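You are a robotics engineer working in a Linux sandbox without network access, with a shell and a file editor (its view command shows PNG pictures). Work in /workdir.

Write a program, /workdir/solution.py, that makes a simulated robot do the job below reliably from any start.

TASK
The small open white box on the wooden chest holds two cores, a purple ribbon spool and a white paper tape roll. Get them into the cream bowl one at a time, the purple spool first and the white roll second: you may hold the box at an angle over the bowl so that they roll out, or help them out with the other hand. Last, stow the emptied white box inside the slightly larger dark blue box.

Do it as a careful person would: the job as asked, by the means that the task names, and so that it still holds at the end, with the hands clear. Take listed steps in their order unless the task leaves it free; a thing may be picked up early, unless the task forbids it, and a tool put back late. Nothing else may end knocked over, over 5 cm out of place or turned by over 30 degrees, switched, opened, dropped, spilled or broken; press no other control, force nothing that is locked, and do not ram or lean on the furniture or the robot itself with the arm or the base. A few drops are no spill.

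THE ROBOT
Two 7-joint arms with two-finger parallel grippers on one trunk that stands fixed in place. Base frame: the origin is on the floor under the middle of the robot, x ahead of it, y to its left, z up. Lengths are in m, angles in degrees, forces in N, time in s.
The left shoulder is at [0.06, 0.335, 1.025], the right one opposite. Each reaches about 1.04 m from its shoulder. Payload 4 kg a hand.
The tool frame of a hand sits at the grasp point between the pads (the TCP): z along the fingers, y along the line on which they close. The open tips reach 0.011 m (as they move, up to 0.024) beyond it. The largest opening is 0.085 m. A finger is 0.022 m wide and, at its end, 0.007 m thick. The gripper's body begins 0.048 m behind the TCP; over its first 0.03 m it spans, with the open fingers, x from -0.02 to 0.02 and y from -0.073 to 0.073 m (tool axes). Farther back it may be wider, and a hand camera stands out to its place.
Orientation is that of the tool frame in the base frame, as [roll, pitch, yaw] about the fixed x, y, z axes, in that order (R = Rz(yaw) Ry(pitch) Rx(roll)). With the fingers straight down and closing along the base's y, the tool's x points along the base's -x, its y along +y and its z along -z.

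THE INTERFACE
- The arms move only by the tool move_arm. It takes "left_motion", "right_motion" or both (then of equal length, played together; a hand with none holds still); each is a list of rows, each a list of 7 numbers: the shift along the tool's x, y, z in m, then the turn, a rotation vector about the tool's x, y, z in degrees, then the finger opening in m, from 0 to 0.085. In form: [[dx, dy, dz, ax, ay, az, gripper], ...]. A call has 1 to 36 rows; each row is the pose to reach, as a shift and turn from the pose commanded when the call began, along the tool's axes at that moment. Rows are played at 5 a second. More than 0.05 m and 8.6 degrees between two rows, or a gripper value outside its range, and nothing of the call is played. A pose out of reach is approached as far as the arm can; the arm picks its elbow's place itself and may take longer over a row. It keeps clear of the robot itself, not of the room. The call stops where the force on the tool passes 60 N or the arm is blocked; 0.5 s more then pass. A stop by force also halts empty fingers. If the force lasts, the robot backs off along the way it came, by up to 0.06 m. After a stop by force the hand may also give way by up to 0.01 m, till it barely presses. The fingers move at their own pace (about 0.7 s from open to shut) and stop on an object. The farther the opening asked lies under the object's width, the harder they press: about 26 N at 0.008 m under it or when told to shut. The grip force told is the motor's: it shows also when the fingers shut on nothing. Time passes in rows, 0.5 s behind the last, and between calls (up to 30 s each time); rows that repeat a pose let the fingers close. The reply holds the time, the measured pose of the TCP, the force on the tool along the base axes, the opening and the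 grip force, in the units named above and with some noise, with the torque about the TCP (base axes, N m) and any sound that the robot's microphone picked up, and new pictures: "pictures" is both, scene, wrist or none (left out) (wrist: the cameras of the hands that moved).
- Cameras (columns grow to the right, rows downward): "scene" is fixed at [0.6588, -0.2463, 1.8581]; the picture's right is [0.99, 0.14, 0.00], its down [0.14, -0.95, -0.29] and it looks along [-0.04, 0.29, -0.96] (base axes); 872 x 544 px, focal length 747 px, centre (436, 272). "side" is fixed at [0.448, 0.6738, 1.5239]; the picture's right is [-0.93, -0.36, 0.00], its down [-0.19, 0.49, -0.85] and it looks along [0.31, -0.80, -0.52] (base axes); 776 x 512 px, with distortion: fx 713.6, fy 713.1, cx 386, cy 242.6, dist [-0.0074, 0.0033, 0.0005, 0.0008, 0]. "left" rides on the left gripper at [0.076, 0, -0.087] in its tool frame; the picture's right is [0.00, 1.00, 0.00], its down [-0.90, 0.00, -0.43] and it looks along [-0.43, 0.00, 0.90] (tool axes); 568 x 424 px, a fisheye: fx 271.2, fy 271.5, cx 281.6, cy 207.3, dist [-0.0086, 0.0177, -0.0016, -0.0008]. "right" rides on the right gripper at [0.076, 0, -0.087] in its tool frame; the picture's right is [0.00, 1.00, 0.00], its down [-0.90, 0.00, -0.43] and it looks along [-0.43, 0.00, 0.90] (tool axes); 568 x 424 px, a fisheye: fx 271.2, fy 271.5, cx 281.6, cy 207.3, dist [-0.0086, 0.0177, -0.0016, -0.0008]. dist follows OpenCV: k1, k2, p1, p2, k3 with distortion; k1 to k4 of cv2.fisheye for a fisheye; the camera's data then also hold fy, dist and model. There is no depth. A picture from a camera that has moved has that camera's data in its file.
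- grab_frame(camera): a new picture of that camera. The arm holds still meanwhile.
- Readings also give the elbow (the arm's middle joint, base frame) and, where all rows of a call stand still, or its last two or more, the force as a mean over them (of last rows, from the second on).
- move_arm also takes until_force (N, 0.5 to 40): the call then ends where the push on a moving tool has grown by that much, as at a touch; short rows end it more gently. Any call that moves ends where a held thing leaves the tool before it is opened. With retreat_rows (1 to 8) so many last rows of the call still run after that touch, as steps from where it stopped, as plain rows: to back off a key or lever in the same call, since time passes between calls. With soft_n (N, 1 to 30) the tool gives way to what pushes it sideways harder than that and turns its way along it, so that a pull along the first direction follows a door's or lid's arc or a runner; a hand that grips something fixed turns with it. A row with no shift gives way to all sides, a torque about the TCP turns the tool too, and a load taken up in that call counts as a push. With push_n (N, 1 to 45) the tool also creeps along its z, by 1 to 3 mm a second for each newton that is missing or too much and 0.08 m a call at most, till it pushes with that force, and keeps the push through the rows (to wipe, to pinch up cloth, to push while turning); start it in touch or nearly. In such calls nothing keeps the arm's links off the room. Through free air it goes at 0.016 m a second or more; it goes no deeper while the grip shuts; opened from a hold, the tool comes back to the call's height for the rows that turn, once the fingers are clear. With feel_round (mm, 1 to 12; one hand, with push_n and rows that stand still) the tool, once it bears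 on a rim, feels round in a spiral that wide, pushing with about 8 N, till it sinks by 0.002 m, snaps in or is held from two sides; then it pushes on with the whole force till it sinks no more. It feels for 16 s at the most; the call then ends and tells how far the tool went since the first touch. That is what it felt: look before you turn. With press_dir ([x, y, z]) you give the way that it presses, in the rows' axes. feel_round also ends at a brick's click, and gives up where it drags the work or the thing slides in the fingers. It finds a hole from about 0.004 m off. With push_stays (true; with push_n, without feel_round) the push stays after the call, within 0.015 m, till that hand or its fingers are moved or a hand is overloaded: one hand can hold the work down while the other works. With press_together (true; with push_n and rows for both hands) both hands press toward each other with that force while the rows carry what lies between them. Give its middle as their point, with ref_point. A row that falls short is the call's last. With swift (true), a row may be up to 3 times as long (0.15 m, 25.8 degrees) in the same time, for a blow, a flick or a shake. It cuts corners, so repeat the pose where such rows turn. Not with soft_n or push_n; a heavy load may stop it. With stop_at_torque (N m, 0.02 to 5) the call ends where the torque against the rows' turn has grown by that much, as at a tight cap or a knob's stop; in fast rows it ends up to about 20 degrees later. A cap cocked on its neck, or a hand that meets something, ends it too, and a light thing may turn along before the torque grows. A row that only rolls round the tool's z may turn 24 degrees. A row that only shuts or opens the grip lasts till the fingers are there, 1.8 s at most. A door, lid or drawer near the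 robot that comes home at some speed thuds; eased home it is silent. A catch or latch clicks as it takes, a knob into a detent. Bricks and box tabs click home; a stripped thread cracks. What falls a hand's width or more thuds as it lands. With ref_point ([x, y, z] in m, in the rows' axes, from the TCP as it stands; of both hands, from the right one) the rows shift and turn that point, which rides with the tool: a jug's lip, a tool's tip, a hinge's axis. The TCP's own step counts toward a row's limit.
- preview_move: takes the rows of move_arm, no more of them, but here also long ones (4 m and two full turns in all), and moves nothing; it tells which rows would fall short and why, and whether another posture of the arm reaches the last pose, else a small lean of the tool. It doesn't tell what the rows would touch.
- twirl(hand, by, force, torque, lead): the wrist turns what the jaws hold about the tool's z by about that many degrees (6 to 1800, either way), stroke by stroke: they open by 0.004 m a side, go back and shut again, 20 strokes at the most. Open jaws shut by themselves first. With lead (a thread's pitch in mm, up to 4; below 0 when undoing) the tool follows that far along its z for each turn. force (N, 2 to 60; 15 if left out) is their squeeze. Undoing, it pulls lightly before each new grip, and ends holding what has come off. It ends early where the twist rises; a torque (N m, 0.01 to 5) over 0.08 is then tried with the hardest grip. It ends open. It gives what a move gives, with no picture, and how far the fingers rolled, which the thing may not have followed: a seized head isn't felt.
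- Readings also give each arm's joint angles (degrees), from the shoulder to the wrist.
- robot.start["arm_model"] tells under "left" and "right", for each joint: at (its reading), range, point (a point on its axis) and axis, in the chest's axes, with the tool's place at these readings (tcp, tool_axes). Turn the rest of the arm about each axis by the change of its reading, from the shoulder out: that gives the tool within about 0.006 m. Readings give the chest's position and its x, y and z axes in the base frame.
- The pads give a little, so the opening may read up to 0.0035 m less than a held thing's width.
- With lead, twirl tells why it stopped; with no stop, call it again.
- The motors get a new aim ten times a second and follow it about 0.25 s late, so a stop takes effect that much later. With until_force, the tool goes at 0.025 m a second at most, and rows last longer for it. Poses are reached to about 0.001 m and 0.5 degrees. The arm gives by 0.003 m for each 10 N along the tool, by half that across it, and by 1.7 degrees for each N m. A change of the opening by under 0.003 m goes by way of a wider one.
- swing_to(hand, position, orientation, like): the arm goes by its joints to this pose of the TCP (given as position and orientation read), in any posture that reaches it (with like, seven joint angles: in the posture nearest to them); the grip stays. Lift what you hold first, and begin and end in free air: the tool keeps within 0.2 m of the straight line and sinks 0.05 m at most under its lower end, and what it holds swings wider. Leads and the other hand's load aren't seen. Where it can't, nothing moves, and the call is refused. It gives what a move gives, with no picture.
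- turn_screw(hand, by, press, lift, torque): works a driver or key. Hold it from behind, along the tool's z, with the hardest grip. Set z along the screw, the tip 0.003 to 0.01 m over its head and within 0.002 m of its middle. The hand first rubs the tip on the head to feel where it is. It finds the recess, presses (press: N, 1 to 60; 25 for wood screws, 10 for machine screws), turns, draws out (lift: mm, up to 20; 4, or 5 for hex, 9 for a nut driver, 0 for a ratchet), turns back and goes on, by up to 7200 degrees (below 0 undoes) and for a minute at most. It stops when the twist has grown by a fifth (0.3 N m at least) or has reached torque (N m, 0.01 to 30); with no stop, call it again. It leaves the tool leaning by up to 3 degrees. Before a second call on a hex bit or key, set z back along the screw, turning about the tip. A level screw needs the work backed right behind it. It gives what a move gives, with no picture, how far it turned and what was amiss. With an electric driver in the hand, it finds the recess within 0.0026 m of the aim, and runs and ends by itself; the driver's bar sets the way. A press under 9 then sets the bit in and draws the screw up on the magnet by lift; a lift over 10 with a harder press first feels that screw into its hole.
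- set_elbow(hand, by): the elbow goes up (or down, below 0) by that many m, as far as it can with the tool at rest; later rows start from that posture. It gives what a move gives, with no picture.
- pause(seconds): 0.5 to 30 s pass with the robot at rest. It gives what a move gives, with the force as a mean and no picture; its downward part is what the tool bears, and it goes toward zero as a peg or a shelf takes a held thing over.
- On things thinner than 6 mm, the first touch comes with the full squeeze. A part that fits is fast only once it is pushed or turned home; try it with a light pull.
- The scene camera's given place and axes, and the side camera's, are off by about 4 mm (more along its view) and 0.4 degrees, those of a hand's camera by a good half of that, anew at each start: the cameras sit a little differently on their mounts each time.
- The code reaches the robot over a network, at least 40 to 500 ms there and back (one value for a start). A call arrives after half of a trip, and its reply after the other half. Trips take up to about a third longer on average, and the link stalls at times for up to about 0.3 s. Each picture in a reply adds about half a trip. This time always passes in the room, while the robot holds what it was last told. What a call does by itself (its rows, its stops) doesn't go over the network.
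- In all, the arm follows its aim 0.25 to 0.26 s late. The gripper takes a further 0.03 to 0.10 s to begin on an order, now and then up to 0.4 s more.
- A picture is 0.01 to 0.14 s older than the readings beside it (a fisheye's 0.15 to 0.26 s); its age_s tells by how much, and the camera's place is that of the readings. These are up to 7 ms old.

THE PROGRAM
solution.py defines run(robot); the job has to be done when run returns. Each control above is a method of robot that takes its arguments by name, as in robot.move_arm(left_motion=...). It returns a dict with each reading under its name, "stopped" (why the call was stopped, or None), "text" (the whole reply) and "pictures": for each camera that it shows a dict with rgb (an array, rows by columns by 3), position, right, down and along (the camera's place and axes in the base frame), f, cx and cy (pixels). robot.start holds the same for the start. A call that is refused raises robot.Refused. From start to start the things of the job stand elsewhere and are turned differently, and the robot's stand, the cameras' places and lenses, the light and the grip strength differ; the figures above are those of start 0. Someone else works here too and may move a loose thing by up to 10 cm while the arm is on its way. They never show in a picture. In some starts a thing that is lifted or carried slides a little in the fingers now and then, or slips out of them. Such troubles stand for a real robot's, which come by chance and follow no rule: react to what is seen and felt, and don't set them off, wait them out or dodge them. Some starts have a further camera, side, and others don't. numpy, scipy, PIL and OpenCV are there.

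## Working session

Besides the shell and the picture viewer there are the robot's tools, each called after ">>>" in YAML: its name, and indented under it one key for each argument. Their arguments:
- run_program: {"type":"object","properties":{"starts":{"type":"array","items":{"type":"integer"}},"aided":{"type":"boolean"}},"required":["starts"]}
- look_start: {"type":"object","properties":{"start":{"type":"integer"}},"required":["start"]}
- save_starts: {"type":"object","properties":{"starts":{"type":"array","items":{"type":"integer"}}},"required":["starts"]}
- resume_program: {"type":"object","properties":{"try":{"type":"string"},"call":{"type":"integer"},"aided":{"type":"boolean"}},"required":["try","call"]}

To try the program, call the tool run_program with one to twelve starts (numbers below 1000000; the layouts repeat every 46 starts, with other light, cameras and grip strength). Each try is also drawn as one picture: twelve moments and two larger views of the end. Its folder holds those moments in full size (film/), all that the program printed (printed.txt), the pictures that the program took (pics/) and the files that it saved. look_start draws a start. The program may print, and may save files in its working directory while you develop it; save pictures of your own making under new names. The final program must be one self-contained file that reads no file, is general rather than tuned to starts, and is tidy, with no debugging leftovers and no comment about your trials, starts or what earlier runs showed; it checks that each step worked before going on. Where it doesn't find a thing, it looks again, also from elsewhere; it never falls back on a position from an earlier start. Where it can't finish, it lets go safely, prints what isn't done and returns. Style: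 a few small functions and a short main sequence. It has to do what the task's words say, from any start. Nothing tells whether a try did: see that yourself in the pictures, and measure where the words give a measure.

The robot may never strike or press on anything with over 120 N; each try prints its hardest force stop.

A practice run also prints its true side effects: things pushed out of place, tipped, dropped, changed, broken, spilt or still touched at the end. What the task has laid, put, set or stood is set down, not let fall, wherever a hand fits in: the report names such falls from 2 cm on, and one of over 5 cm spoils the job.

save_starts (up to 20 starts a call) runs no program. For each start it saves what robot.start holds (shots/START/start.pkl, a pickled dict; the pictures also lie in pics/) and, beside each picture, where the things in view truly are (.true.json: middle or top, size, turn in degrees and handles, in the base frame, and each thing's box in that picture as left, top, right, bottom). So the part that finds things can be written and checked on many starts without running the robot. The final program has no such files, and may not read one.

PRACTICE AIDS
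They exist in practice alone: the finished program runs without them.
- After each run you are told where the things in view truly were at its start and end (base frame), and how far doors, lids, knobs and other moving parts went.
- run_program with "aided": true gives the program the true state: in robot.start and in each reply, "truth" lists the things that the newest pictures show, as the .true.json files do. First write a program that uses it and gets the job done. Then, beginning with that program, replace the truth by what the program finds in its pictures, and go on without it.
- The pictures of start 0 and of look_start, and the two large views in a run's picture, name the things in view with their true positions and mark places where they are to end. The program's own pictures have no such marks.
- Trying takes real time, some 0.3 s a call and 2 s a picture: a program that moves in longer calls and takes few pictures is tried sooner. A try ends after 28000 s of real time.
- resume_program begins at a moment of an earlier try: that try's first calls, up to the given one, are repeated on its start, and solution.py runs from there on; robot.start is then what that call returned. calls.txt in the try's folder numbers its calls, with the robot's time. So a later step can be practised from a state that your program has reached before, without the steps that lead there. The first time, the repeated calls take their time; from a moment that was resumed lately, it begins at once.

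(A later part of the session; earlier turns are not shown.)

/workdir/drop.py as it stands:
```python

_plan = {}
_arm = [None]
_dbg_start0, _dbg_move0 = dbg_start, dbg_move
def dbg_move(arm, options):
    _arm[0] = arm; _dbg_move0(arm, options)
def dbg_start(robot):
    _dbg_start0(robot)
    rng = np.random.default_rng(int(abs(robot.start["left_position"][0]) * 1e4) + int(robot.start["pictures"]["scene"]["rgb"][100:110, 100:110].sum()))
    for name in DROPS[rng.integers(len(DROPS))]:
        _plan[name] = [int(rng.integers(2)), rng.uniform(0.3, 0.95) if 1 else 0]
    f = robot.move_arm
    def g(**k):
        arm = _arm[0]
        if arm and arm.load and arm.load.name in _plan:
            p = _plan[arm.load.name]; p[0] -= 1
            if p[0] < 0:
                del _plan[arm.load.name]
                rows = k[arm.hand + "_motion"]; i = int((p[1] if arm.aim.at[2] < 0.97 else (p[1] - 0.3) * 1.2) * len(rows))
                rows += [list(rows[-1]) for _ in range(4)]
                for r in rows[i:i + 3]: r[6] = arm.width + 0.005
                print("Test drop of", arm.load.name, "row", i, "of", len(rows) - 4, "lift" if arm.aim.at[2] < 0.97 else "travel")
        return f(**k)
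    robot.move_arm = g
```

>>> run_program:
  starts: [46,47,48,49,50,51,52,53,54,56,58,59]
  aided: true

```text
start 46: the program ran to its end; ended at 259 s after 94 calls; force stops 0; side effects: none; picture: runs/019_start46/film.png
truly, at the start (base frame, m): purple ribbon spool middle [0.667, 0.127, 0.88], turned 180.0 degrees; scrap bowl middle [0.599, -0.077, 0.888], turned -5.0 degrees; white tape roll middle [0.618, 0.078, 0.872], turned 180.0 degrees; small white gift box middle [0.64, 0.1, 0.894], turned 180.0 degrees; small blue gift box middle [0.839, -0.076, 0.911], turned 49.0 degrees; heat press power key middle [0.618, 0.3, 0.88], slid to -0.0 (shut 0.0, open 0.002)
truly, at the end (base frame, m): purple ribbon spool middle [0.621, -0.091, 0.88], turned -138.0 degrees; scrap bowl middle [0.598, -0.076, 0.888], turned -5.0 degrees; white tape roll middle [0.579, -0.059, 0.872], turned 135.0 degrees; small white gift box middle [0.824, -0.079, 0.914], turned -134.0 degrees; small blue gift box middle [0.836, -0.078, 0.914], turned 46.0 degrees; heat press power key middle [0.618, 0.3, 0.88], slid to -0.0 (shut 0.0, open 0.002); red wrapping cloth middle [0.704, -0.353, 0.863], its own corners [[0.544, -0.186, 0.862], [0.54, -0.49, 0.866], [0.846, -0.507, 0.864], [0.851, -0.202, 0.863]], 100% lying open; felted pressing board middle [0.703, -0.35, 0.856], turned -90.0 degrees
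truly, parts that move: heat press power key slides from 0 (shut) to 2 (open) mm: -0 at the start, -0 to -0 on the way, -0 at the end; top paper chest drawer slides from 0 (shut) to 453 (open) mm: 0 at the start, 0 to 0 on the way, 0 at the end; heat press lid turns from 0 (shut) to 55 (open) degrees: 54.9 at the start, 54.9 to 54.9 on the way, 54.9 at the end; second paper chest drawer slides from 0 (shut) to 453 (open) mm: 0 at the start, 0 to 0 on the way, 0 at the end; iron heat dial turns from 0 (shut) to 270 (open) degrees: 0 at the start, 0 to 0 on the way, 0 at the end
#39 Test drop of white roll row 1 of 13 travel
#40 Trouble: the white roll slipped out of the fingers
#82 Test drop of white box row 3 of 5 travel
#83 Trouble: the white box slipped out of the fingers
#94 Done.

start 47: the program ran to its end; ended at 321 s after 136 calls; force stops 0; side effects: none; picture: runs/019_start47/film.png
truly, at the start (base frame, m): purple ribbon spool middle [0.667, 0.127, 0.88], turned 180.0 degrees; scrap bowl middle [0.64, -0.09, 0.888], turned 180.0 degrees; white tape roll middle [0.618, 0.078, 0.872], turned 180.0 degrees; small white gift box middle [0.64, 0.1, 0.894], turned 180.0 degrees; small blue gift box middle [0.848, 0.041, 0.907], turned 156.0 degrees; heat press power key middle [0.618, 0.3, 0.88], slid to -0.0 (shut 0.0, open 0.002)
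truly, at the end (base frame, m): purple ribbon spool middle [0.663, -0.109, 0.88], turned 86.0 degrees; scrap bowl middle [0.64, -0.09, 0.888], turned 180.0 degrees; white tape roll middle [0.621, -0.073, 0.872], turned 164.0 degrees; small white gift box middle [0.882, 0.016, 0.927], turned -179.0 degrees; small blue gift box middle [0.879, 0.024, 0.903], turned -179.0 degrees; heat press power key middle [0.618, 0.3, 0.88], slid to -0.0 (shut 0.0, open 0.002); red wrapping cloth middle [0.705, -0.352, 0.863], its own corners [[0.544, -0.185, 0.862], [0.54, -0.49, 0.866], [0.846, -0.507, 0.864], [0.852, -0.202, 0.863]], 100% lying open; felted pressing board middle [0.703, -0.35, 0.856], turned -90.0 degrees
truly, parts that move: heat press power key slides from 0 (shut) to 2 (open) mm: -0 at the start, -0 to -0 on the way, -0 at the end; top paper chest drawer slides from 0 (shut) to 453 (open) mm: 0 at the start, 0 to 0 on the way, 0 at the end; heat press lid turns from 0 (shut) to 55 (open) degrees: 54.9 at the start, 54.9 to 55 on the way, 55 at the end; second paper chest drawer slides from 0 (shut) to 453 (open) mm: 0 at the start, 0 to 0 on the way, 0 at the end; iron heat dial turns from 0 (shut) to 270 (open) degrees: 0 at the start, 0 to 0 on the way, 0 at the end
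#19 Test drop of purple spool row 4 of 6 lift
#20 Trouble: the purple spool slipped out of the fingers
#74 Test drop of white box row 3 of 5 travel
#75 Trouble: the white box slipped out of the fingers
#83 Trouble: the white box is no longer where it was
#87 Trouble: the boxes are out of reach
#98 Trouble: the left arm did not get to its goal: out of reach
#99 Trouble: the left arm did not get to its goal: out of reach
#131 Trouble: the left arm did not get to its goal: stopped in row 19 (left hand): the arm was blocked (hand on something outside); the commanded pose is now the measured one
#132 Trouble: the left arm did not get to its goal: out of reach
#136 Not done: stow the white box in the blue one

start 48: the program ran to its end; ended at 304 s after 82 calls; force stops 0; side effects: blue box was pushed out of place; picture: runs/019_start48/film.png
truly, at the start (base frame, m): purple ribbon spool middle [0.667, 0.077, 0.88], turned 180.0 degrees; scrap bowl middle [0.653, -0.143, 0.888], turned -1.0 degrees; white tape roll middle [0.618, 0.028, 0.872], turned 180.0 degrees; small white gift box middle [0.64, 0.05, 0.894], turned 180.0 degrees; small blue gift box middle [0.951, -0.012, 0.907], turned 118.0 degrees; heat press power key middle [0.618, 0.25, 0.88], slid to -0.0 (shut 0.0, open 0.002)
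truly, at the end (base frame, m): purple ribbon spool middle [0.825, 0.006, 0.875], turned 115.0 degrees; scrap bowl middle [0.653, -0.143, 0.888], turned -1.0 degrees; white tape roll middle [0.793, 0.046, 0.872], turned 118.0 degrees; small white gift box middle [0.83, 0.034, 0.894], turned 115.0 degrees; small blue gift box middle [0.999, 0.005, 0.903], turned 122.0 degrees; heat press power key middle [0.618, 0.25, 0.88], slid to -0.0 (shut 0.0, open 0.002); red wrapping cloth middle [0.705, -0.402, 0.863], its own corners [[0.544, -0.235, 0.862], [0.54, -0.54, 0.866], [0.846, -0.557, 0.864], [0.852, -0.252, 0.863]], 100% lying open; felted pressing board middle [0.703, -0.4, 0.856], turned -90.0 degrees
truly, parts that move: heat press power key slides from 0 (shut) to 2 (open) mm: -0 at the start, -0 to -0 on the way, -0 at the end; top paper chest drawer slides from 0 (shut) to 453 (open) mm: 0 at the start, 0 to 0 on the way, 0 at the end; heat press lid turns from 0 (shut) to 55 (open) degrees: 54.9 at the start, 54.9 to 54.9 on the way, 54.9 at the end; second paper chest drawer slides from 0 (shut) to 453 (open) mm: 0 at the start, 0 to 0 on the way, 0 at the end
#20 Test drop of purple spool row 2 of 13 travel
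#21 Trouble: the purple spool slipped out of the fingers
#37 Trouble: the fingers met something on their way to the purple spool
#52 Trouble: the fingers met something on their way to the purple spool
#61 Trouble: the right arm did not get to its goal: out of reach
#62 Trouble: the right arm did not get to its goal: out of reach
#75 Trouble: the fingers met something on their way to the purple spool
#82 Not done: get the purple spool into the bowl; get the white roll into the bowl; stow the white box in the blue one

start 49: the program ran to its end; ended at 373 s after 107 calls; force stops 0; side effects: none; picture: runs/019_start49/film.png
truly, at the start (base frame, m): purple ribbon spool middle [0.717, 0.127, 0.88], turned 180.0 degrees; scrap bowl middle [0.692, -0.079, 0.888], turned -81.0 degrees; white tape roll middle [0.668, 0.078, 0.872], turned 180.0 degrees; small white gift box middle [0.69, 0.1, 0.894], turned 180.0 degrees; small blue gift box middle [0.903, -0.06, 0.916], turned -138.0 degrees; heat press power key middle [0.668, 0.3, 0.88], slid to -0.0 (shut 0.0, open 0.002)
truly, at the end (base frame, m): purple ribbon spool middle [0.678, 0.173, 0.875], turned -29.0 degrees; scrap bowl middle [0.692, -0.079, 0.888], turned -81.0 degrees; white tape roll middle [0.693, 0.103, 0.872], turned -137.0 degrees; small white gift box middle [0.693, 0.133, 0.894], turned -119.0 degrees; small blue gift box middle [0.903, -0.06, 0.916], turned -138.0 degrees; heat press power key middle [0.668, 0.3, 0.88], slid to -0.0 (shut 0.0, open 0.002)
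truly, parts that move: heat press power key slides from 0 (shut) to 2 (open) mm: -0 at the start, -0 to -0 on the way, -0 at the end; top paper chest drawer slides from 0 (shut) to 453 (open) mm: 0 at the start, 0 to 0 on the way, 0 at the end; heat press lid turns from 0 (shut) to 55 (open) degrees: 54.9 at the start, 54.9 to 55 on the way, 55 at the end; second paper chest drawer slides from 0 (shut) to 453 (open) mm: 0 at the start, 0 to 0 on the way, 0 at the end
#19 Test drop of purple spool row 4 of 6 lift
#20 Trouble: the purple spool slipped out of the fingers
#39 Trouble: the fingers met something on their way to the purple spool
#57 Trouble: the purple spool slipped out of the fingers
#66 Trouble: the fingers met something on their way to the purple spool
#75 Trouble: the fingers met something on their way to the purple spool
#98 Trouble: the purple spool could not be set down in the bowl
#107 Not done: get the purple spool into the bowl; get the white roll into the bowl; stow the white box in the blue one

start 50: the program ran to its end; ended at 258 s after 115 calls; force stops 0; side effects: none; picture: runs/019_start50/film.png
truly, at the start (base frame, m): purple ribbon spool middle [0.667, 0.077, 0.88], turned 180.0 degrees; scrap bowl middle [0.694, -0.123, 0.888], turned -3.0 degrees; white tape roll middle [0.618, 0.028, 0.872], turned 180.0 degrees; small white gift box middle [0.64, 0.05, 0.894], turned 180.0 degrees; small blue gift box middle [0.922, -0.037, 0.908], turned -130.0 degrees; heat press power key middle [0.618, 0.25, 0.88], slid to -0.0 (shut 0.0, open 0.002)
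truly, at the end (base frame, m): purple ribbon spool middle [0.715, -0.141, 0.88], turned 119.0 degrees; scrap bowl middle [0.693, -0.122, 0.888], turned -3.0 degrees; white tape roll middle [0.674, -0.106, 0.872], turned 153.0 degrees; small white gift box middle [0.927, -0.047, 0.907], turned 132.0 degrees; small blue gift box middle [0.922, -0.047, 0.905], turned -137.0 degrees; heat press power key middle [0.618, 0.25, 0.88], slid to -0.0 (shut 0.0, open 0.002); red wrapping cloth middle [0.705, -0.402, 0.863], its own corners [[0.544, -0.235, 0.862], [0.54, -0.54, 0.866], [0.846, -0.557, 0.864], [0.852, -0.252, 0.863]], 100% lying open; felted pressing board middle [0.703, -0.4, 0.856], turned -90.0 degrees
truly, parts that move: heat press power key slides from 0 (shut) to 2 (open) mm: -0 at the start, -0 to -0 on the way, -0 at the end; top paper chest drawer slides from 0 (shut) to 453 (open) mm: 0 at the start, 0 to 0 on the way, 0 at the end; heat press lid turns from 0 (shut) to 55 (open) degrees: 54.9 at the start, 54.9 to 54.9 on the way, 54.9 at the end; second paper chest drawer slides from 0 (shut) to 453 (open) mm: 0 at the start, 0 to 0 on the way, 0 at the end; iron heat dial turns from 0 (shut) to 270 (open) degrees: 0 at the start, 0 to 0 on the way, 0 at the end
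#38 Test drop of white roll row 4 of 7 lift
#39 Trouble: the white roll slipped out of the fingers
#72 Test drop of white box row 10 of 17 lift
#73 Trouble: the white box slipped out of the fingers
#115 Done.

start 51: the program ran to its end; ended at 218 s after 86 calls; force stops 0; side effects: none; picture: runs/019_start51/film.png
truly, at the start (base frame, m): purple ribbon spool middle [0.667, 0.127, 0.88], turned 180.0 degrees; scrap bowl middle [0.64, -0.09, 0.888], turned -180.0 degrees; white tape roll middle [0.618, 0.078, 0.872], turned 180.0 degrees; small white gift box middle [0.64, 0.1, 0.894], turned 180.0 degrees; small blue gift box middle [0.847, -0.063, 0.907], turned 67.0 degrees; heat press power key middle [0.617, 0.3, 0.88], slid to -0.0 (shut 0.0, open 0.002)
truly, at the end (base frame, m): purple ribbon spool middle [0.65, -0.102, 0.88], turned 125.0 degrees; scrap bowl middle [0.632, -0.084, 0.888], turned 179.0 degrees; white tape roll middle [0.61, -0.071, 0.872], turned 114.0 degrees; small white gift box middle [0.838, -0.063, 0.902], turned 156.0 degrees; small blue gift box middle [0.848, -0.062, 0.903], turned 66.0 degrees; heat press power key middle [0.617, 0.3, 0.88], slid to -0.0 (shut 0.0, open 0.002); red wrapping cloth middle [0.705, -0.352, 0.863], its own corners [[0.544, -0.185, 0.862], [0.54, -0.489, 0.866], [0.847, -0.506, 0.864], [0.852, -0.202, 0.863]], 100% lying open; felted pressing board middle [0.703, -0.35, 0.856], turned -90.0 degrees
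truly, parts that move: heat press power key slides from 0 (shut) to 2 (open) mm: -0 at the start, -0 to -0 on the way, -0 at the end; top paper chest drawer slides from 0 (shut) to 453 (open) mm: 0 at the start, 0 to 0 on the way, 0 at the end; heat press lid turns from 0 (shut) to 55 (open) degrees: 54.9 at the start, 54.9 to 54.9 on the way, 54.9 at the end; second paper chest drawer slides from 0 (shut) to 453 (open) mm: 0 at the start, 0 to 0 on the way, 0 at the end; iron heat dial turns from 0 (shut) to 270 (open) degrees: 0 at the start, 0 to 0 on the way, 0 at the end
#19 Test drop of purple spool row 2 of 6 lift
#20 Trouble: the purple spool slipped out of the fingers
#74 Test drop of white box row 2 of 5 travel
#75 Trouble: the white box slipped out of the fingers
#86 Done.

start 52: the program ran to its end; ended at 314 s after 116 calls; force stops 0; side effects: none; picture: runs/019_start52/film.png
truly, at the start (base frame, m): purple ribbon spool middle [0.667, 0.127, 0.88], turned 180.0 degrees; scrap bowl middle [0.604, -0.094, 0.888], turned 178.0 degrees; white tape roll middle [0.618, 0.078, 0.872], turned 180.0 degrees; small white gift box middle [0.64, 0.1, 0.894], turned 180.0 degrees; small blue gift box middle [0.878, 0.041, 0.906], turned 35.0 degrees
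truly, at the end (base frame, m): purple ribbon spool middle [0.626, -0.115, 0.88], turned 132.0 degrees; scrap bowl middle [0.603, -0.094, 0.888], turned 178.0 degrees; white tape roll middle [0.578, -0.092, 0.872], turned 154.0 degrees; small white gift box middle [0.879, 0.047, 0.904], turned 126.0 degrees; small blue gift box middle [0.877, 0.044, 0.904], turned 40.0 degrees; heat press power key middle [0.617, 0.3, 0.88], slid to -0.0 (shut 0.0, open 0.002); red wrapping cloth middle [0.705, -0.352, 0.863], its own corners [[0.544, -0.185, 0.862], [0.54, -0.489, 0.866], [0.847, -0.506, 0.864], [0.852, -0.202, 0.863]], 100% lying open; felted pressing board middle [0.703, -0.35, 0.856], turned -90.0 degrees
truly, parts that move: heat press power key slides from 0 (shut) to 2 (open) mm: -0 at the start, -0 to -0 on the way, -0 at the end; top paper chest drawer slides from 0 (shut) to 453 (open) mm: 0 at the start, 0 to 0 on the way, 0 at the end; heat press lid turns from 0 (shut) to 55 (open) degrees: 54.9 at the start, 54.9 to 54.9 on the way, 54.9 at the end; second paper chest drawer slides from 0 (shut) to 453 (open) mm: 0 at the start, 0 to 0 on the way, 0 at the end
#19 Test drop of purple spool row 4 of 6 lift
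#20 Trouble: the purple spool slipped out of the fingers
#31 Trouble: the purple spool slipped out of the fingers
#83 Test drop of white box row 15 of 20 lift
#84 Trouble: the white box slipped out of the fingers
#116 Done.

start 53: the program ran to its end; ended at 389 s after 158 calls; force stops 0; side effects: none; picture: runs/019_start53/film.png
truly, at the start (base frame, m): purple ribbon spool middle [0.717, 0.177, 0.88], turned 180.0 degrees; scrap bowl middle [0.725, -0.014, 0.888], turned -172.0 degrees; white tape roll middle [0.668, 0.128, 0.872], turned 180.0 degrees; small white gift box middle [0.69, 0.15, 0.894], turned 180.0 degrees; small blue gift box middle [0.955, 0.008, 0.906], turned 4.0 degrees
truly, at the end (base frame, m): purple ribbon spool middle [0.729, -0.04, 0.876], turned 118.0 degrees; scrap bowl middle [0.717, -0.01, 0.888], turned -172.0 degrees; white tape roll middle [0.696, 0.004, 0.872], turned 142.0 degrees; small white gift box middle [0.936, -0.168, 0.922], turned -174.0 degrees; small blue gift box middle [0.941, 0.005, 0.908], turned 9.0 degrees; heat press power key middle [0.668, 0.35, 0.88], slid to -0.0 (shut 0.0, open 0.002)
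truly, parts that move: heat press power key slides from 0 (shut) to 2 (open) mm: -0 at the start, -0 to -0 on the way, -0 at the end; top paper chest drawer slides from 0 (shut) to 453 (open) mm: 0 at the start, 0 to 0 on the way, 0 at the end; heat press lid turns from 0 (shut) to 55 (open) degrees: 54.9 at the start, 54.9 to 55 on the way, 55 at the end; second paper chest drawer slides from 0 (shut) to 453 (open) mm: 0 at the start, 0 to 0 on the way, 0 at the end; iron heat dial turns from 0 (shut) to 270 (open) degrees: 0 at the start, 0 to 0 on the way, 0 at the end
#20 Test drop of purple spool row 8 of 15 travel
#21 Trouble: the purple spool slipped out of the fingers
#60 Test drop of white box row 0 of 5 travel
#61 Trouble: the white box slipped out of the fingers
#86 Trouble: the white box was not found
#106 Trouble: the left arm did not get to its goal: out of reach
#107 Trouble: the left arm did not get to its goal: out of reach
#130 Trouble: the white box was not found
#153 Trouble: the white box was not found
#158 Not done: stow the white box in the blue one

start 54: the program ran to its end; ended at 257 s after 98 calls; force stops 0; side effects: none; picture: runs/019_start54/film.png
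truly, at the start (base frame, m): purple ribbon spool middle [0.667, 0.077, 0.88], turned 180.0 degrees; scrap bowl middle [0.632, -0.13, 0.888], turned -85.0 degrees; white tape roll middle [0.618, 0.028, 0.872], turned 180.0 degrees; small white gift box middle [0.64, 0.05, 0.894], turned 180.0 degrees; small blue gift box middle [0.86, -0.076, 0.909], turned -52.0 degrees; heat press power key middle [0.617, 0.25, 0.88], slid to -0.0 (shut 0.0, open 0.002)
truly, at the end (base frame, m): purple ribbon spool middle [0.648, -0.116, 0.876], turned 157.0 degrees; scrap bowl middle [0.631, -0.138, 0.888], turned -85.0 degrees; white tape roll middle [0.635, -0.169, 0.881], turned 149.0 degrees; small white gift box middle [0.856, -0.078, 0.903], turned -142.0 degrees; small blue gift box middle [0.854, -0.077, 0.903], turned -53.0 degrees; heat press power key middle [0.617, 0.25, 0.88], slid to -0.0 (shut 0.0, open 0.002); red wrapping cloth middle [0.705, -0.402, 0.863], its own corners [[0.544, -0.235, 0.862], [0.54, -0.539, 0.866], [0.847, -0.556, 0.864], [0.852, -0.252, 0.863]], 100% lying open; felted pressing board middle [0.703, -0.4, 0.856], turned -90.0 degrees
truly, parts that move: heat press power key slides from 0 (shut) to 2 (open) mm: -0 at the start, -0 to -0 on the way, -0 at the end; top paper chest drawer slides from 0 (shut) to 453 (open) mm: 0 at the start, 0 to 0 on the way, 0 at the end; heat press lid turns from 0 (shut) to 55 (open) degrees: 54.9 at the start, 54.9 to 54.9 on the way, 54.9 at the end; second paper chest drawer slides from 0 (shut) to 453 (open) mm: 0 at the start, 0 to 0 on the way, 0 at the end; iron heat dial turns from 0 (shut) to 270 (open) degrees: 0 at the start, 0 to 0 on the way, 0 at the end
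#20 Test drop of purple spool row 6 of 13 travel
#21 Trouble: the purple spool slipped out of the fingers
#59 Test drop of white box row 9 of 19 lift
#60 Trouble: the white box slipped out of the fingers
#98 Done.

start 56: the program ran to its end; ended at 217 s after 86 calls; force stops 0; side effects: none; picture: runs/019_start56/film.png
truly, at the start (base frame, m): purple ribbon spool middle [0.667, 0.127, 0.88], turned 180.0 degrees; scrap bowl middle [0.651, -0.071, 0.888], turned 87.0 degrees; white tape roll middle [0.618, 0.078, 0.872], turned 180.0 degrees; small white gift box middle [0.64, 0.1, 0.894], turned 180.0 degrees; small blue gift box middle [0.922, 0.064, 0.906], turned -27.0 degrees
truly, at the end (base frame, m): purple ribbon spool middle [0.673, -0.082, 0.88], turned 93.0 degrees; scrap bowl middle [0.649, -0.071, 0.888], turned 87.0 degrees; white tape roll middle [0.624, -0.067, 0.872], turned 174.0 degrees; small white gift box middle [0.91, 0.064, 0.917], turned 153.0 degrees; small blue gift box middle [0.92, 0.064, 0.905], turned -27.0 degrees; heat press power key middle [0.617, 0.3, 0.88], slid to -0.0 (shut 0.0, open 0.002); red wrapping cloth middle [0.705, -0.352, 0.863], its own corners [[0.544, -0.185, 0.862], [0.54, -0.489, 0.866], [0.847, -0.506, 0.864], [0.852, -0.202, 0.863]], 100% lying open; felted pressing board middle [0.703, -0.35, 0.856], turned -90.0 degrees
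truly, parts that move: heat press power key slides from 0 (shut) to 2 (open) mm: -0 at the start, -0 to -0 on the way, -0 at the end; top paper chest drawer slides from 0 (shut) to 453 (open) mm: 0 at the start, 0 to 0 on the way, 0 at the end; heat press lid turns from 0 (shut) to 55 (open) degrees: 54.9 at the start, 54.9 to 54.9 on the way, 54.9 at the end; second paper chest drawer slides from 0 (shut) to 453 (open) mm: 0 at the start, 0 to 0 on the way, 0 at the end
#19 Test drop of purple spool row 4 of 6 lift
#20 Trouble: the purple spool slipped out of the fingers
#74 Test drop of white box row 2 of 5 travel
#75 Trouble: the white box slipped out of the fingers
#86 Done.

start 58: the program ran to its end; ended at 271 s after 112 calls; force stops 0; side effects: none; picture: runs/019_start58/film.png
truly, at the start (base frame, m): purple ribbon spool middle [0.667, 0.077, 0.88], turned 180.0 degrees; scrap bowl middle [0.64, -0.14, 0.888], turned 180.0 degrees; white tape roll middle [0.618, 0.028, 0.872], turned 180.0 degrees; small white gift box middle [0.64, 0.05, 0.894], turned 180.0 degrees; small blue gift box middle [0.909, -0.078, 0.926], turned 94.0 degrees
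truly, at the end (base frame, m): purple ribbon spool middle [0.658, -0.156, 0.88], turned 108.0 degrees; scrap bowl middle [0.638, -0.139, 0.888], turned -180.0 degrees; white tape roll middle [0.62, -0.122, 0.872], turned 159.0 degrees; small white gift box middle [0.906, -0.071, 0.921], turned -177.0 degrees; small blue gift box middle [0.916, -0.074, 0.922], turned 94.0 degrees; heat press power key middle [0.618, 0.25, 0.88], slid to -0.0 (shut 0.0, open 0.002); red wrapping cloth middle [0.705, -0.402, 0.863], its own corners [[0.544, -0.235, 0.862], [0.54, -0.54, 0.866], [0.846, -0.557, 0.864], [0.852, -0.252, 0.863]], 100% lying open; felted pressing board middle [0.703, -0.4, 0.856], turned -90.0 degrees
truly, parts that move: heat press power key slides from 0 (shut) to 2 (open) mm: -0 at the start, -0 to -0 on the way, -0 at the end; top paper chest drawer slides from 0 (shut) to 453 (open) mm: 0 at the start, 0 to 0 on the way, 0 at the end; heat press lid turns from 0 (shut) to 55 (open) degrees: 54.9 at the start, 54.9 to 54.9 on the way, 54.9 at the end; second paper chest drawer slides from 0 (shut) to 453 (open) mm: 0 at the start, 0 to 0 on the way, 0 at the end; iron heat dial turns from 0 (shut) to 270 (open) degrees: 0 at the start, 0 to 0 on the way, 0 at the end
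#19 Test drop of purple spool row 4 of 6 lift
#20 Trouble: the purple spool slipped out of the fingers
#73 Test drop of white box row 7 of 15 lift
#74 Trouble: the white box slipped out of the fingers
#112 Done.

start 59: the program ran to its end; ended at 398 s after 128 calls; force stops 0; side effects: none; picture: runs/019_start59/film.png
truly, at the start (base frame, m): purple ribbon spool middle [0.667, 0.127, 0.88], turned 180.0 degrees; scrap bowl middle [0.642, -0.054, 0.888], turned -179.0 degrees; white tape roll middle [0.618, 0.078, 0.872], turned 180.0 degrees; small white gift box middle [0.64, 0.1, 0.894], turned 180.0 degrees; small blue gift box middle [0.867, -0.003, 0.907], turned 31.0 degrees; heat press power key middle [0.618, 0.3, 0.88], slid to -0.0 (shut 0.0, open 0.002)
truly, at the end (base frame, m): purple ribbon spool middle [0.606, -0.052, 0.876], turned -4.0 degrees; scrap bowl middle [0.642, -0.055, 0.888], turned -179.0 degrees; white tape roll middle [0.664, -0.066, 0.872], turned -160.0 degrees; small white gift box middle [0.914, -0.184, 0.916], turned -161.0 degrees; small blue gift box middle [0.87, -0.001, 0.904], turned 29.0 degrees; heat press power key middle [0.618, 0.3, 0.88], slid to -0.0 (shut 0.0, open 0.002); red wrapping cloth middle [0.705, -0.352, 0.863], its own corners [[0.544, -0.185, 0.862], [0.54, -0.49, 0.866], [0.846, -0.507, 0.864], [0.852, -0.202, 0.863]], 100% lying open; felted pressing board middle [0.703, -0.35, 0.856], turned -90.0 degrees
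truly, parts that move: heat press power key slides from 0 (shut) to 2 (open) mm: -0 at the start, -0 to -0 on the way, -0 at the end; top paper chest drawer slides from 0 (shut) to 453 (open) mm: 0 at the start, 0 to 0 on the way, 0 at the end; heat press lid turns from 0 (shut) to 55 (open) degrees: 54.9 at the start, 54.9 to 54.9 on the way, 54.9 at the end; second paper chest drawer slides from 0 (shut) to 453 (open) mm: 0 at the start, 0 to 0 on the way, 0 at the end; iron heat dial turns from 0 (shut) to 270 (open) degrees: 0 at the start, 0 to 0 on the way, 0 at the end
#20 Test drop of purple spool row 8 of 12 travel
#21 Trouble: the purple spool slipped out of the fingers
#65 Test drop of white box row 0 of 5 travel
#66 Trouble: the white box slipped out of the fingers
#84 Trouble: the right arm did not get to its goal: out of reach
#85 Trouble: the right arm did not get to its goal: out of reach
#101 Trouble: the right arm did not get to its goal: out of reach
#102 Trouble: the right arm did not get to its goal: out of reach
#122 Trouble: the right arm did not get to its goal: out of reach
#123 Trouble: the right arm did not get to its goal: out of reach
#128 Not done: stow the white box in the blue one
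```

```bash
cd /workdir; ls; wc -l dev.py dbg.py drop.py; cat build.sh; sed -n 1,330p dev.py
```

```text
__pycache__
build.sh
crop.py
dbg.py
dev.py
dev_old1.py
dev_old2.py
drop.py
ds.py
geo.py
mont.py
off.py
pics
rel.py
runs
shots
solution.py
start0
summ.py
t1.py
t10.py
t11.py
t12.py
t13.py
t14.py
t2.py
t3.py
t4.py
t5.py
t6.py
t7.py
t8.py
t9.py
tab.py
v
vis.py
  754 dev.py
   39 dbg.py
   24 drop.py
  817 total
#!/bin/bash
cd /workdir
if [ "$1" = final ]; then grep -v '# DBG' dev.py > solution.py; else cat dev.py dbg.py > solution.py; fi
python3 -m py_compile solution.py && wc -l solution.py
"""Lifts two cores out of a white box into a bowl, then stows the white box in a blue one."""
import functools
import itertools
from collections import namedtuple

import cv2
import numpy as np
from scipy.spatial.transform import Rotation as Rot

CHEST_TOP = 0.85
CLEAR = CHEST_TOP + 0.165
WORKPLACE = np.array([0.78, 0.0, CHEST_TOP])
UP = np.array([0.0, 0.0, 1.0])
OPEN, TIP, FINGER_HALF_WIDTH = 0.085, 0.023, 0.011
CAMERA_AT, CAMERA_LOOKS = np.array([0.076, 0, -0.087]), np.array([-0.43, 0, 0.9])
HAND_LENGTH, WRIST_REACH = 0.31, 0.722
SEEN, CLEARLY_SEEN = 0.35, 0.62
TRIES = 6
RNG = np.random.default_rng(0)
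Grip = namedtuple("Grip", "pose depth width opening")


class Trouble(Exception):
    """A step did not work out."""


# ---------------------------------------------------------------- geometry

def spin(axis, degrees):
    return Rot.from_euler(axis, degrees, degrees=True)


def leaning(lean, heading=0):
    """Fingers down, tipped forward by lean towards heading, camera on the upper side."""
    return spin("z", heading) * spin("y", -lean) * spin("x", 180)


def bearing(vector):
    return np.degrees(np.arctan2(vector[1], vector[0]))


def apart(a, b):
    """The distance between two places, seen from above."""
    return np.linalg.norm((a - b)[:2])


class Pose:
    def __init__(self, at=(0, 0, 0), turn=Rot.identity()):
        self.at, self.turn = np.array(at, float), turn

    def __mul__(self, other):
        return Pose(self(other.at), self.turn * other.turn)

    def __add__(self, shift):
        return Pose(self.at + shift, self.turn)

    def __call__(self, points):
        return self.turn.apply(points) + self.at

    def inv(self):
        return Pose(-self.turn.inv().apply(self.at), self.turn.inv())

    def toward(self, other, part):
        turn = Rot.from_rotvec((self.turn.inv() * other.turn).as_rotvec() * part)
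        return Pose(self.at + (other.at - self.at) * part, self.turn * turn)

    @property
    def axis(self):
        return self.turn.apply(UP)

    @property
    def tilt(self):
        return np.degrees(np.arccos(np.clip(self.axis[2], -1, 1)))


# ---------------------------------------------------------------- the things

class Thing:
    """A hollow thing. Its pose is that of the middle of its mouth, with z pointing out of the mouth.

    Its rests are the ways in which it may lie on the chest, the likeliest first:
    a pose, and by how much height, tilt and yaw may differ from that.
    """
    square, least_match = False, SEEN

    def __init__(self, name, tint, half, height, wall):
        self.name, self.tint, self.half, self.height, self.wall = name, tint, half, height, wall
        self.pose = None
        self.rests = [(Pose(UP * height), 0, 0, 45 * self.square)]
        part, copies = self.edge_part()
        turns = spin("z", np.arange(copies) * 360 / copies).as_matrix().transpose(0, 2, 1)
        self.points, self.along = ((np.array(part)[:, i:i + 3] @ turns).reshape(-1, 3) for i in (0, 3))
        self.weight = np.tile(np.array(part)[:, 6], copies)
        self.skin = np.array(list(itertools.product(*[(-half / 2, 0, half / 2)] * 2, [-height / 2])))

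    @property
    def middle(self):
        return self.pose(UP * -self.height / 2)

    def edge_part(self):
        """Rows of (point, direction, weight) on its edges, and how often they repeat around the axis."""
        return [(self.half, 0, 0, 0, 1, 0, 1)], 48

    def visible(self, eyes):
        return np.ones((len(eyes), len(self.points)))

    def gap(self, points):
        """How near the points come to the wall; below 0 where one is in it."""
        x, y, z = self.pose.inv()(points).T
        return np.maximum(self.beside(x, y), abs(z + self.height / 2) - self.height / 2).min()

    def beside(self, x, y):
        radius = np.maximum(abs(x), abs(y)) if self.square else np.hypot(x, y)
        return abs(radius - self.half + self.wall / 2) - self.wall / 2


class Box(Thing):
    square = True

    def edge_part(self):
        half, spots = self.half - self.wall / 2, np.linspace(-0.9, 0.9, 10)
        rim = [(half, half * s, 0, 0, 1, 0, 1) for s in spots]
        foot = [(half, half * s, -self.height, 0, 1, 0, 0.6) for s in spots[1::2]]
        corner = [(half, half, -self.height * s, 0, 0, 1, 0.6) for s in (0.15, 0.4, 0.65, 0.9)]
        return rim + foot + corner, 4

    def visible(self, eyes):
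        flat, depth, eyes = self.points[:, :2], -self.points[:, 2:], eyes[:, None]
        in_mouth = flat + (eyes[..., :2] - flat) * depth / np.maximum(eyes[..., 2:] + depth, 1e-6)
        facing = (abs(flat) > self.half - self.wall) & (eyes[..., :2] * np.sign(flat) > self.half)
        return (abs(in_mouth).max(-1) < self.half) | facing.any(-1)


class Core(Thing):
    least_match = 0.52

    def __init__(self, *description):
        super().__init__(*description)
        self.skin = spin("z", np.arange(0, 360, 30)).apply([self.half - self.wall / 2, 0, -self.height / 2])
        lying = Pose(UP * (self.half + 0.01), spin("y", 90))
        self.rests = [(Pose(UP * (self.height + 0.004)), 0, 0, 0), (lying, 0.012, 15, 180),
                      (Pose(UP * (self.height + 0.02)), 0.02, 35, 0)]

    def edge_part(self):
        rings = [(radius, 0, z, 0, 1, 0, 1) for radius in (self.half, self.half - self.wall) for z in (0, -self.height)]
        flank = [(self.half, 0, -self.height * s, 0, 0, 1, 1.5) for s in (0.15, 0.4, 0.6, 0.85)]
        return rings + flank, 24

    def visible(self, eyes):
        flat, at_mouth = self.points[:, :2], self.points[:, 2] == 0
        radius = np.linalg.norm(flat, axis=1)
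        facing = eyes[:, :2] @ (flat / radius[:, None]).T - self.half
        grazing = abs(facing) < 0.13 * (np.linalg.norm(eyes[:, :2], axis=1, keepdims=True) - self.half)
        before = np.where(at_mouth, eyes[:, 2:], -self.height - eyes[:, 2:])
        at_other_end = flat + (eyes[:, None, :2] - flat) * (self.height / np.maximum(-before, 1e-6))[..., None]
        through_hole = np.linalg.norm(at_other_end, axis=2) < self.half - self.wall
        rings = (before > 0) | np.where(radius > self.half - self.wall / 2, facing > 0, through_hole)
        return np.where(self.along[:, 2] > 0, grazing, rings)

    def beside(self, x, y):
        return np.hypot(x, y) - self.half

    def grips(self):
        """Ways to hold it: by the wall with one finger in the hole, round its girth, or by its two ends."""
        inner = np.sqrt((self.half - self.wall) ** 2 - FINGER_HALF_WIDTH ** 2)
        middle = UP * -self.height / 2
        holds = [(leaning(lean), [depth / 2 * np.tan(np.radians(lean)), side * (self.half + inner) / 2, -depth], depth, self.half - inner)
                 for lean, depth, side in itertools.product((0, 6, 12, 18, 26, 35), (0.026, 0.022, 0.018), (1, -1))
                 if depth * np.tan(np.radians(lean)) < 0.009 or depth < 0.02]
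        holds += [(spin("y", 90) * leaning(lean), middle + [-0.01, 0, 0], 0.02, 2 * self.half) for lean in range(-30, 31, 15)]
        holds += [(spin("x", 90) * leaning(0), middle, 0.02, self.height)]
        for (turn, tip, depth, width), flip, around in itertools.product(holds, (0, 180), range(0, 360, 5)):
            frame = Pose(middle, spin("z", around) * spin("x", flip)) * Pose(-middle)
            yield Grip(frame * Pose(tip, turn) * Pose(UP * -TIP), depth, width, width + 0.012)


# ---------------------------------------------------------------- seeing

class View:
    """One picture, prepared for matching: edge directions at three blurs, and colour maps."""

    def __init__(self, robot, name):
        self.camera = camera = robot.grab_frame(camera=name)["pictures"][name]
        self.eye = np.array(camera["position"], float)
        self.axes = np.array([camera["right"], camera["down"], camera["along"]], float)
        log = np.log(cv2.GaussianBlur(camera["rgb"].astype(np.float32), (0, 0), 0.7) + 25)
        self.edges = edge_fields(log)
        self.tints = tint_maps(log)
        self.free = np.ones(log.shape[:2], np.float32)

    def project(self, points):
        camera = self.camera
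        x, y, z = np.moveaxis((points - self.eye) @ self.axes.T, -1, 0)
        k = camera.get("dist", np.zeros(4))
        if camera.get("model") == "fisheye":
            radius = np.hypot(x, y) + 1e-9
            angle = np.arctan2(radius, z)
            scale = angle * np.polyval([k[3], k[2], k[1], k[0], 1], angle * angle) / radius
        else:
            z = np.maximum(z, 0.01)
            scale = np.polyval([k[1], k[0], 1], np.minimum((x * x + y * y) / (z * z), 1)) / z
        return np.stack([camera["cx"] + camera["f"] * scale * x,
                         camera["cy"] + camera.get("fy", camera["f"]) * scale * y], -1).astype(np.float32)

    def hide(self, points):
        """Leaves out of the matching what lies behind the body that these points span."""
        hull = cv2.convexHull(self.project(points).astype(np.int32))
        cv2.fillConvexPoly(self.free, hull, 0)
        cv2.polylines(self.free, [hull], True, 0, 7)


def edge_fields(log):
    red, green, blue = np.moveaxis(log, 2, 0)
    layers = np.dstack([log.mean(2), 2 * (red - blue), 1.2 * (red + blue - 2 * green)])
    gx, gy = (cv2.Scharr(layers, -1, *order) / 32 for order in ((1, 0), (0, 1)))
    field = np.dstack([(gx * gx - gy * gy).sum(2), 2 * (gx * gy).sum(2)])
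    power = np.linalg.norm(field, axis=2)
    across = np.arctan2(field[..., 1], field[..., 0]) / 2
    rows, columns = np.indices(power.shape, np.float32)
    for step in (1, -1):
        beside = cv2.remap(power, columns + step * np.cos(across), rows + step * np.sin(across), cv2.INTER_LINEAR)
        field[power < beside] = 0
    field /= power[..., None] + 0.02 ** 2
    return [cv2.GaussianBlur(field, (0, 0), blur) * (2.5 * blur) for blur in (6.0, 2.5, 1.0)]


def tint_maps(log):
    light = log.mean(2)
    middle = np.median(light)
    dark = np.clip((middle - 0.6 - light) / 0.3, 0, 1)
    red, blue = (c - np.median(c[light >= middle]) / 2 for c in (log[..., 0] - log[..., 1], log[..., 2] - log[..., 1]))
    return {"white": np.clip((0.2 - np.hypot(red, blue)) / 0.08, 0, 1) * (1 - dark),
            "blue": np.maximum(dark, np.clip((blue - 0.15) / 0.1, 0, 1)),
            "purple": np.clip(np.min([red, blue, blue - red + 0.3], 0) / 0.08, 0, 1)}


def sample(image, pixels):
    return cv2.remap(image, pixels, None, cv2.INTER_LINEAR)


def match(thing, places, turns, views, level):
    """How well the thing's edges and colour agree with the views (0 to 1), for many poses at once."""
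    turns, places, total = turns.as_matrix(), places[:, None], 0
    rows = turns.transpose(0, 2, 1)
    points = thing.points @ rows + places
    for view in views:
        pixels = view.project(points)
        dx, dy = np.moveaxis(view.project(points + 0.001 * thing.along @ rows) - pixels, -1, 0)
        field = sample(view.edges[level], pixels)
        edge = (field[..., 0] * (dy * dy - dx * dx) - field[..., 1] * 2 * dx * dy) / (dx * dx + dy * dy + 1e-9)
        weight = thing.weight * thing.visible(((view.eye - places) @ turns)[:, 0])
        seen = weight * sample(view.free, pixels)
        support = (np.tanh(1.3 * edge) * seen).sum(1) / (0.8 * seen.sum(1) + 0.2 * weight.sum(1) + 1e-9)
        skin = view.project(thing.skin @ rows + places)
        tint = sample(np.maximum(view.tints[thing.tint], 1 - view.free), skin).mean(1)
        total = total + support * (0.5 + np.minimum(tint, 0.5))
    return total / len(views) * (points[..., 2].min(1) > CHEST_TOP - 0.01)


def fit(thing, views, guess, shift, turn, axes=Rot.identity()):
    """The best pose within this shift and turn of the guess, and its match: random trials, of which the best climb on."""
    def unpack(offsets):
        tilts, yaws = (Rot.from_rotvec(axes.apply(offsets[:, 3:] * part)) for part in (1 - UP, UP))
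        return guess.at + axes.apply(offsets[:, :3]), tilts * yaws * guess.turn

    def rate(offsets, level):
        return match(thing, *unpack(offsets), views, level)

    spread = np.r_[shift, np.radians(turn)]
    batches = spread * RNG.uniform(-1, 1, (2 + int(shift[0] * 70), 2000, 6))
    values = np.concatenate([rate(batch, 0) for batch in batches])
    best = batches.reshape(-1, 6)[np.argsort(-values)[:20]]
    step = np.minimum(spread, [0.012, 0.012, 0.008, 0.08, 0.08, 0.15])
    for level in np.repeat([0, 1, 2], 9):
        trials = best[:, None] + step * RNG.normal(size=(len(best), 40, 6)) * RNG.uniform(size=(len(best), 40, 1))
        trials[:, 0] = best
        trials = np.clip(trials, -1.3 * spread, 1.3 * spread)
        values = rate(trials.reshape(-1, 6), level).reshape(len(best), -1)
        best = trials[np.arange(len(best)), values.argmax(1)]
        step = step * 0.89
    places, turns = unpack(best)
    winner = values.max(1).argmax()
    dbg_fit(thing, views, Pose(places[winner], turns[winner]), values.max())  # DBG
    return Pose(places[winner], turns[winner]), values.max()


def recognise(thing, views, near, reach, least=None):
    """The likeliest way in which the thing rests near that place, or None if nothing there matches."""
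    best, best_value = None, least or thing.least_match
    for rank, (rest, rise, tilt, yaw) in enumerate(thing.rests):
        pose, value = fit(thing, views, rest + [near[0], near[1], CHEST_TOP], (reach, reach, rise), (tilt, tilt, yaw))
        if value - 0.07 * (rank > 0) > best_value:
            best, best_value = pose, value - 0.07 * (rank > 0)
        if best_value > CLEARLY_SEEN:
            break
    return best


def confirm(thing, view):
    """Corrects the thing's pose by a last look. It is trouble if the thing is no longer there."""
    pose, value = fit(thing, [view], thing.pose, (0.01, 0.01, 0), (0, 0, 5 * thing.square))
    _, elsewhere = fit(thing, [view], thing.pose, (0.11, 0.11, 0), (0, 0, 45 * thing.square))
    if value < max(SEEN, elsewhere - 0.1):
        raise Trouble(f"the {thing.name} is no longer where it was")
    thing.pose = pose


# ---------------------------------------------------------------- moving

@functools.cache
def hand_outline(opening):
    """Points on the gripper's outer edges, in the tool frame."""
    half, wide, points = opening / 2, FINGER_HALF_WIDTH, []
    finger = np.array([(wide, half, TIP), (wide, half + 0.007, TIP), (wide, half + 0.014, 0.015), (wide, half + 0.014, -0.006),
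                       (wide, half + 0.018, -0.016), (0.014, half + 0.033, -0.025), (0.014, 0.062 + half / 4, -0.067)])
    knuckle = np.array([(wide, half, TIP), (wide, half, -0.014), (0.02, half + 0.008, -0.017), (0.02, 0.013, -0.08)])
    block = np.array([(0.04, 0.018, -0.075), (0.058, 0.018, -0.075), (0.058, 0.018, -0.113), (0.045, 0.02, -0.2)])
    for line in (finger, knuckle, block):
        for a, b in zip(line, line[1:]):
            points.extend(np.linspace(a, b, 2 + int(np.linalg.norm(b - a) / 0.002)))
    return np.concatenate([np.array(points) * [x, y, 1] for x in (1, -1) for y in (1, -1)])


def hovering(pose):
    """The pose from which the fingers go into a grip, on a line halfway between their own and the vertical."""
    return pose + 0.08 * (UP - pose.axis) / (1 - pose.axis[2])


def roominess(room):
    """Points for a plan that leaves the hand this much room."""
```

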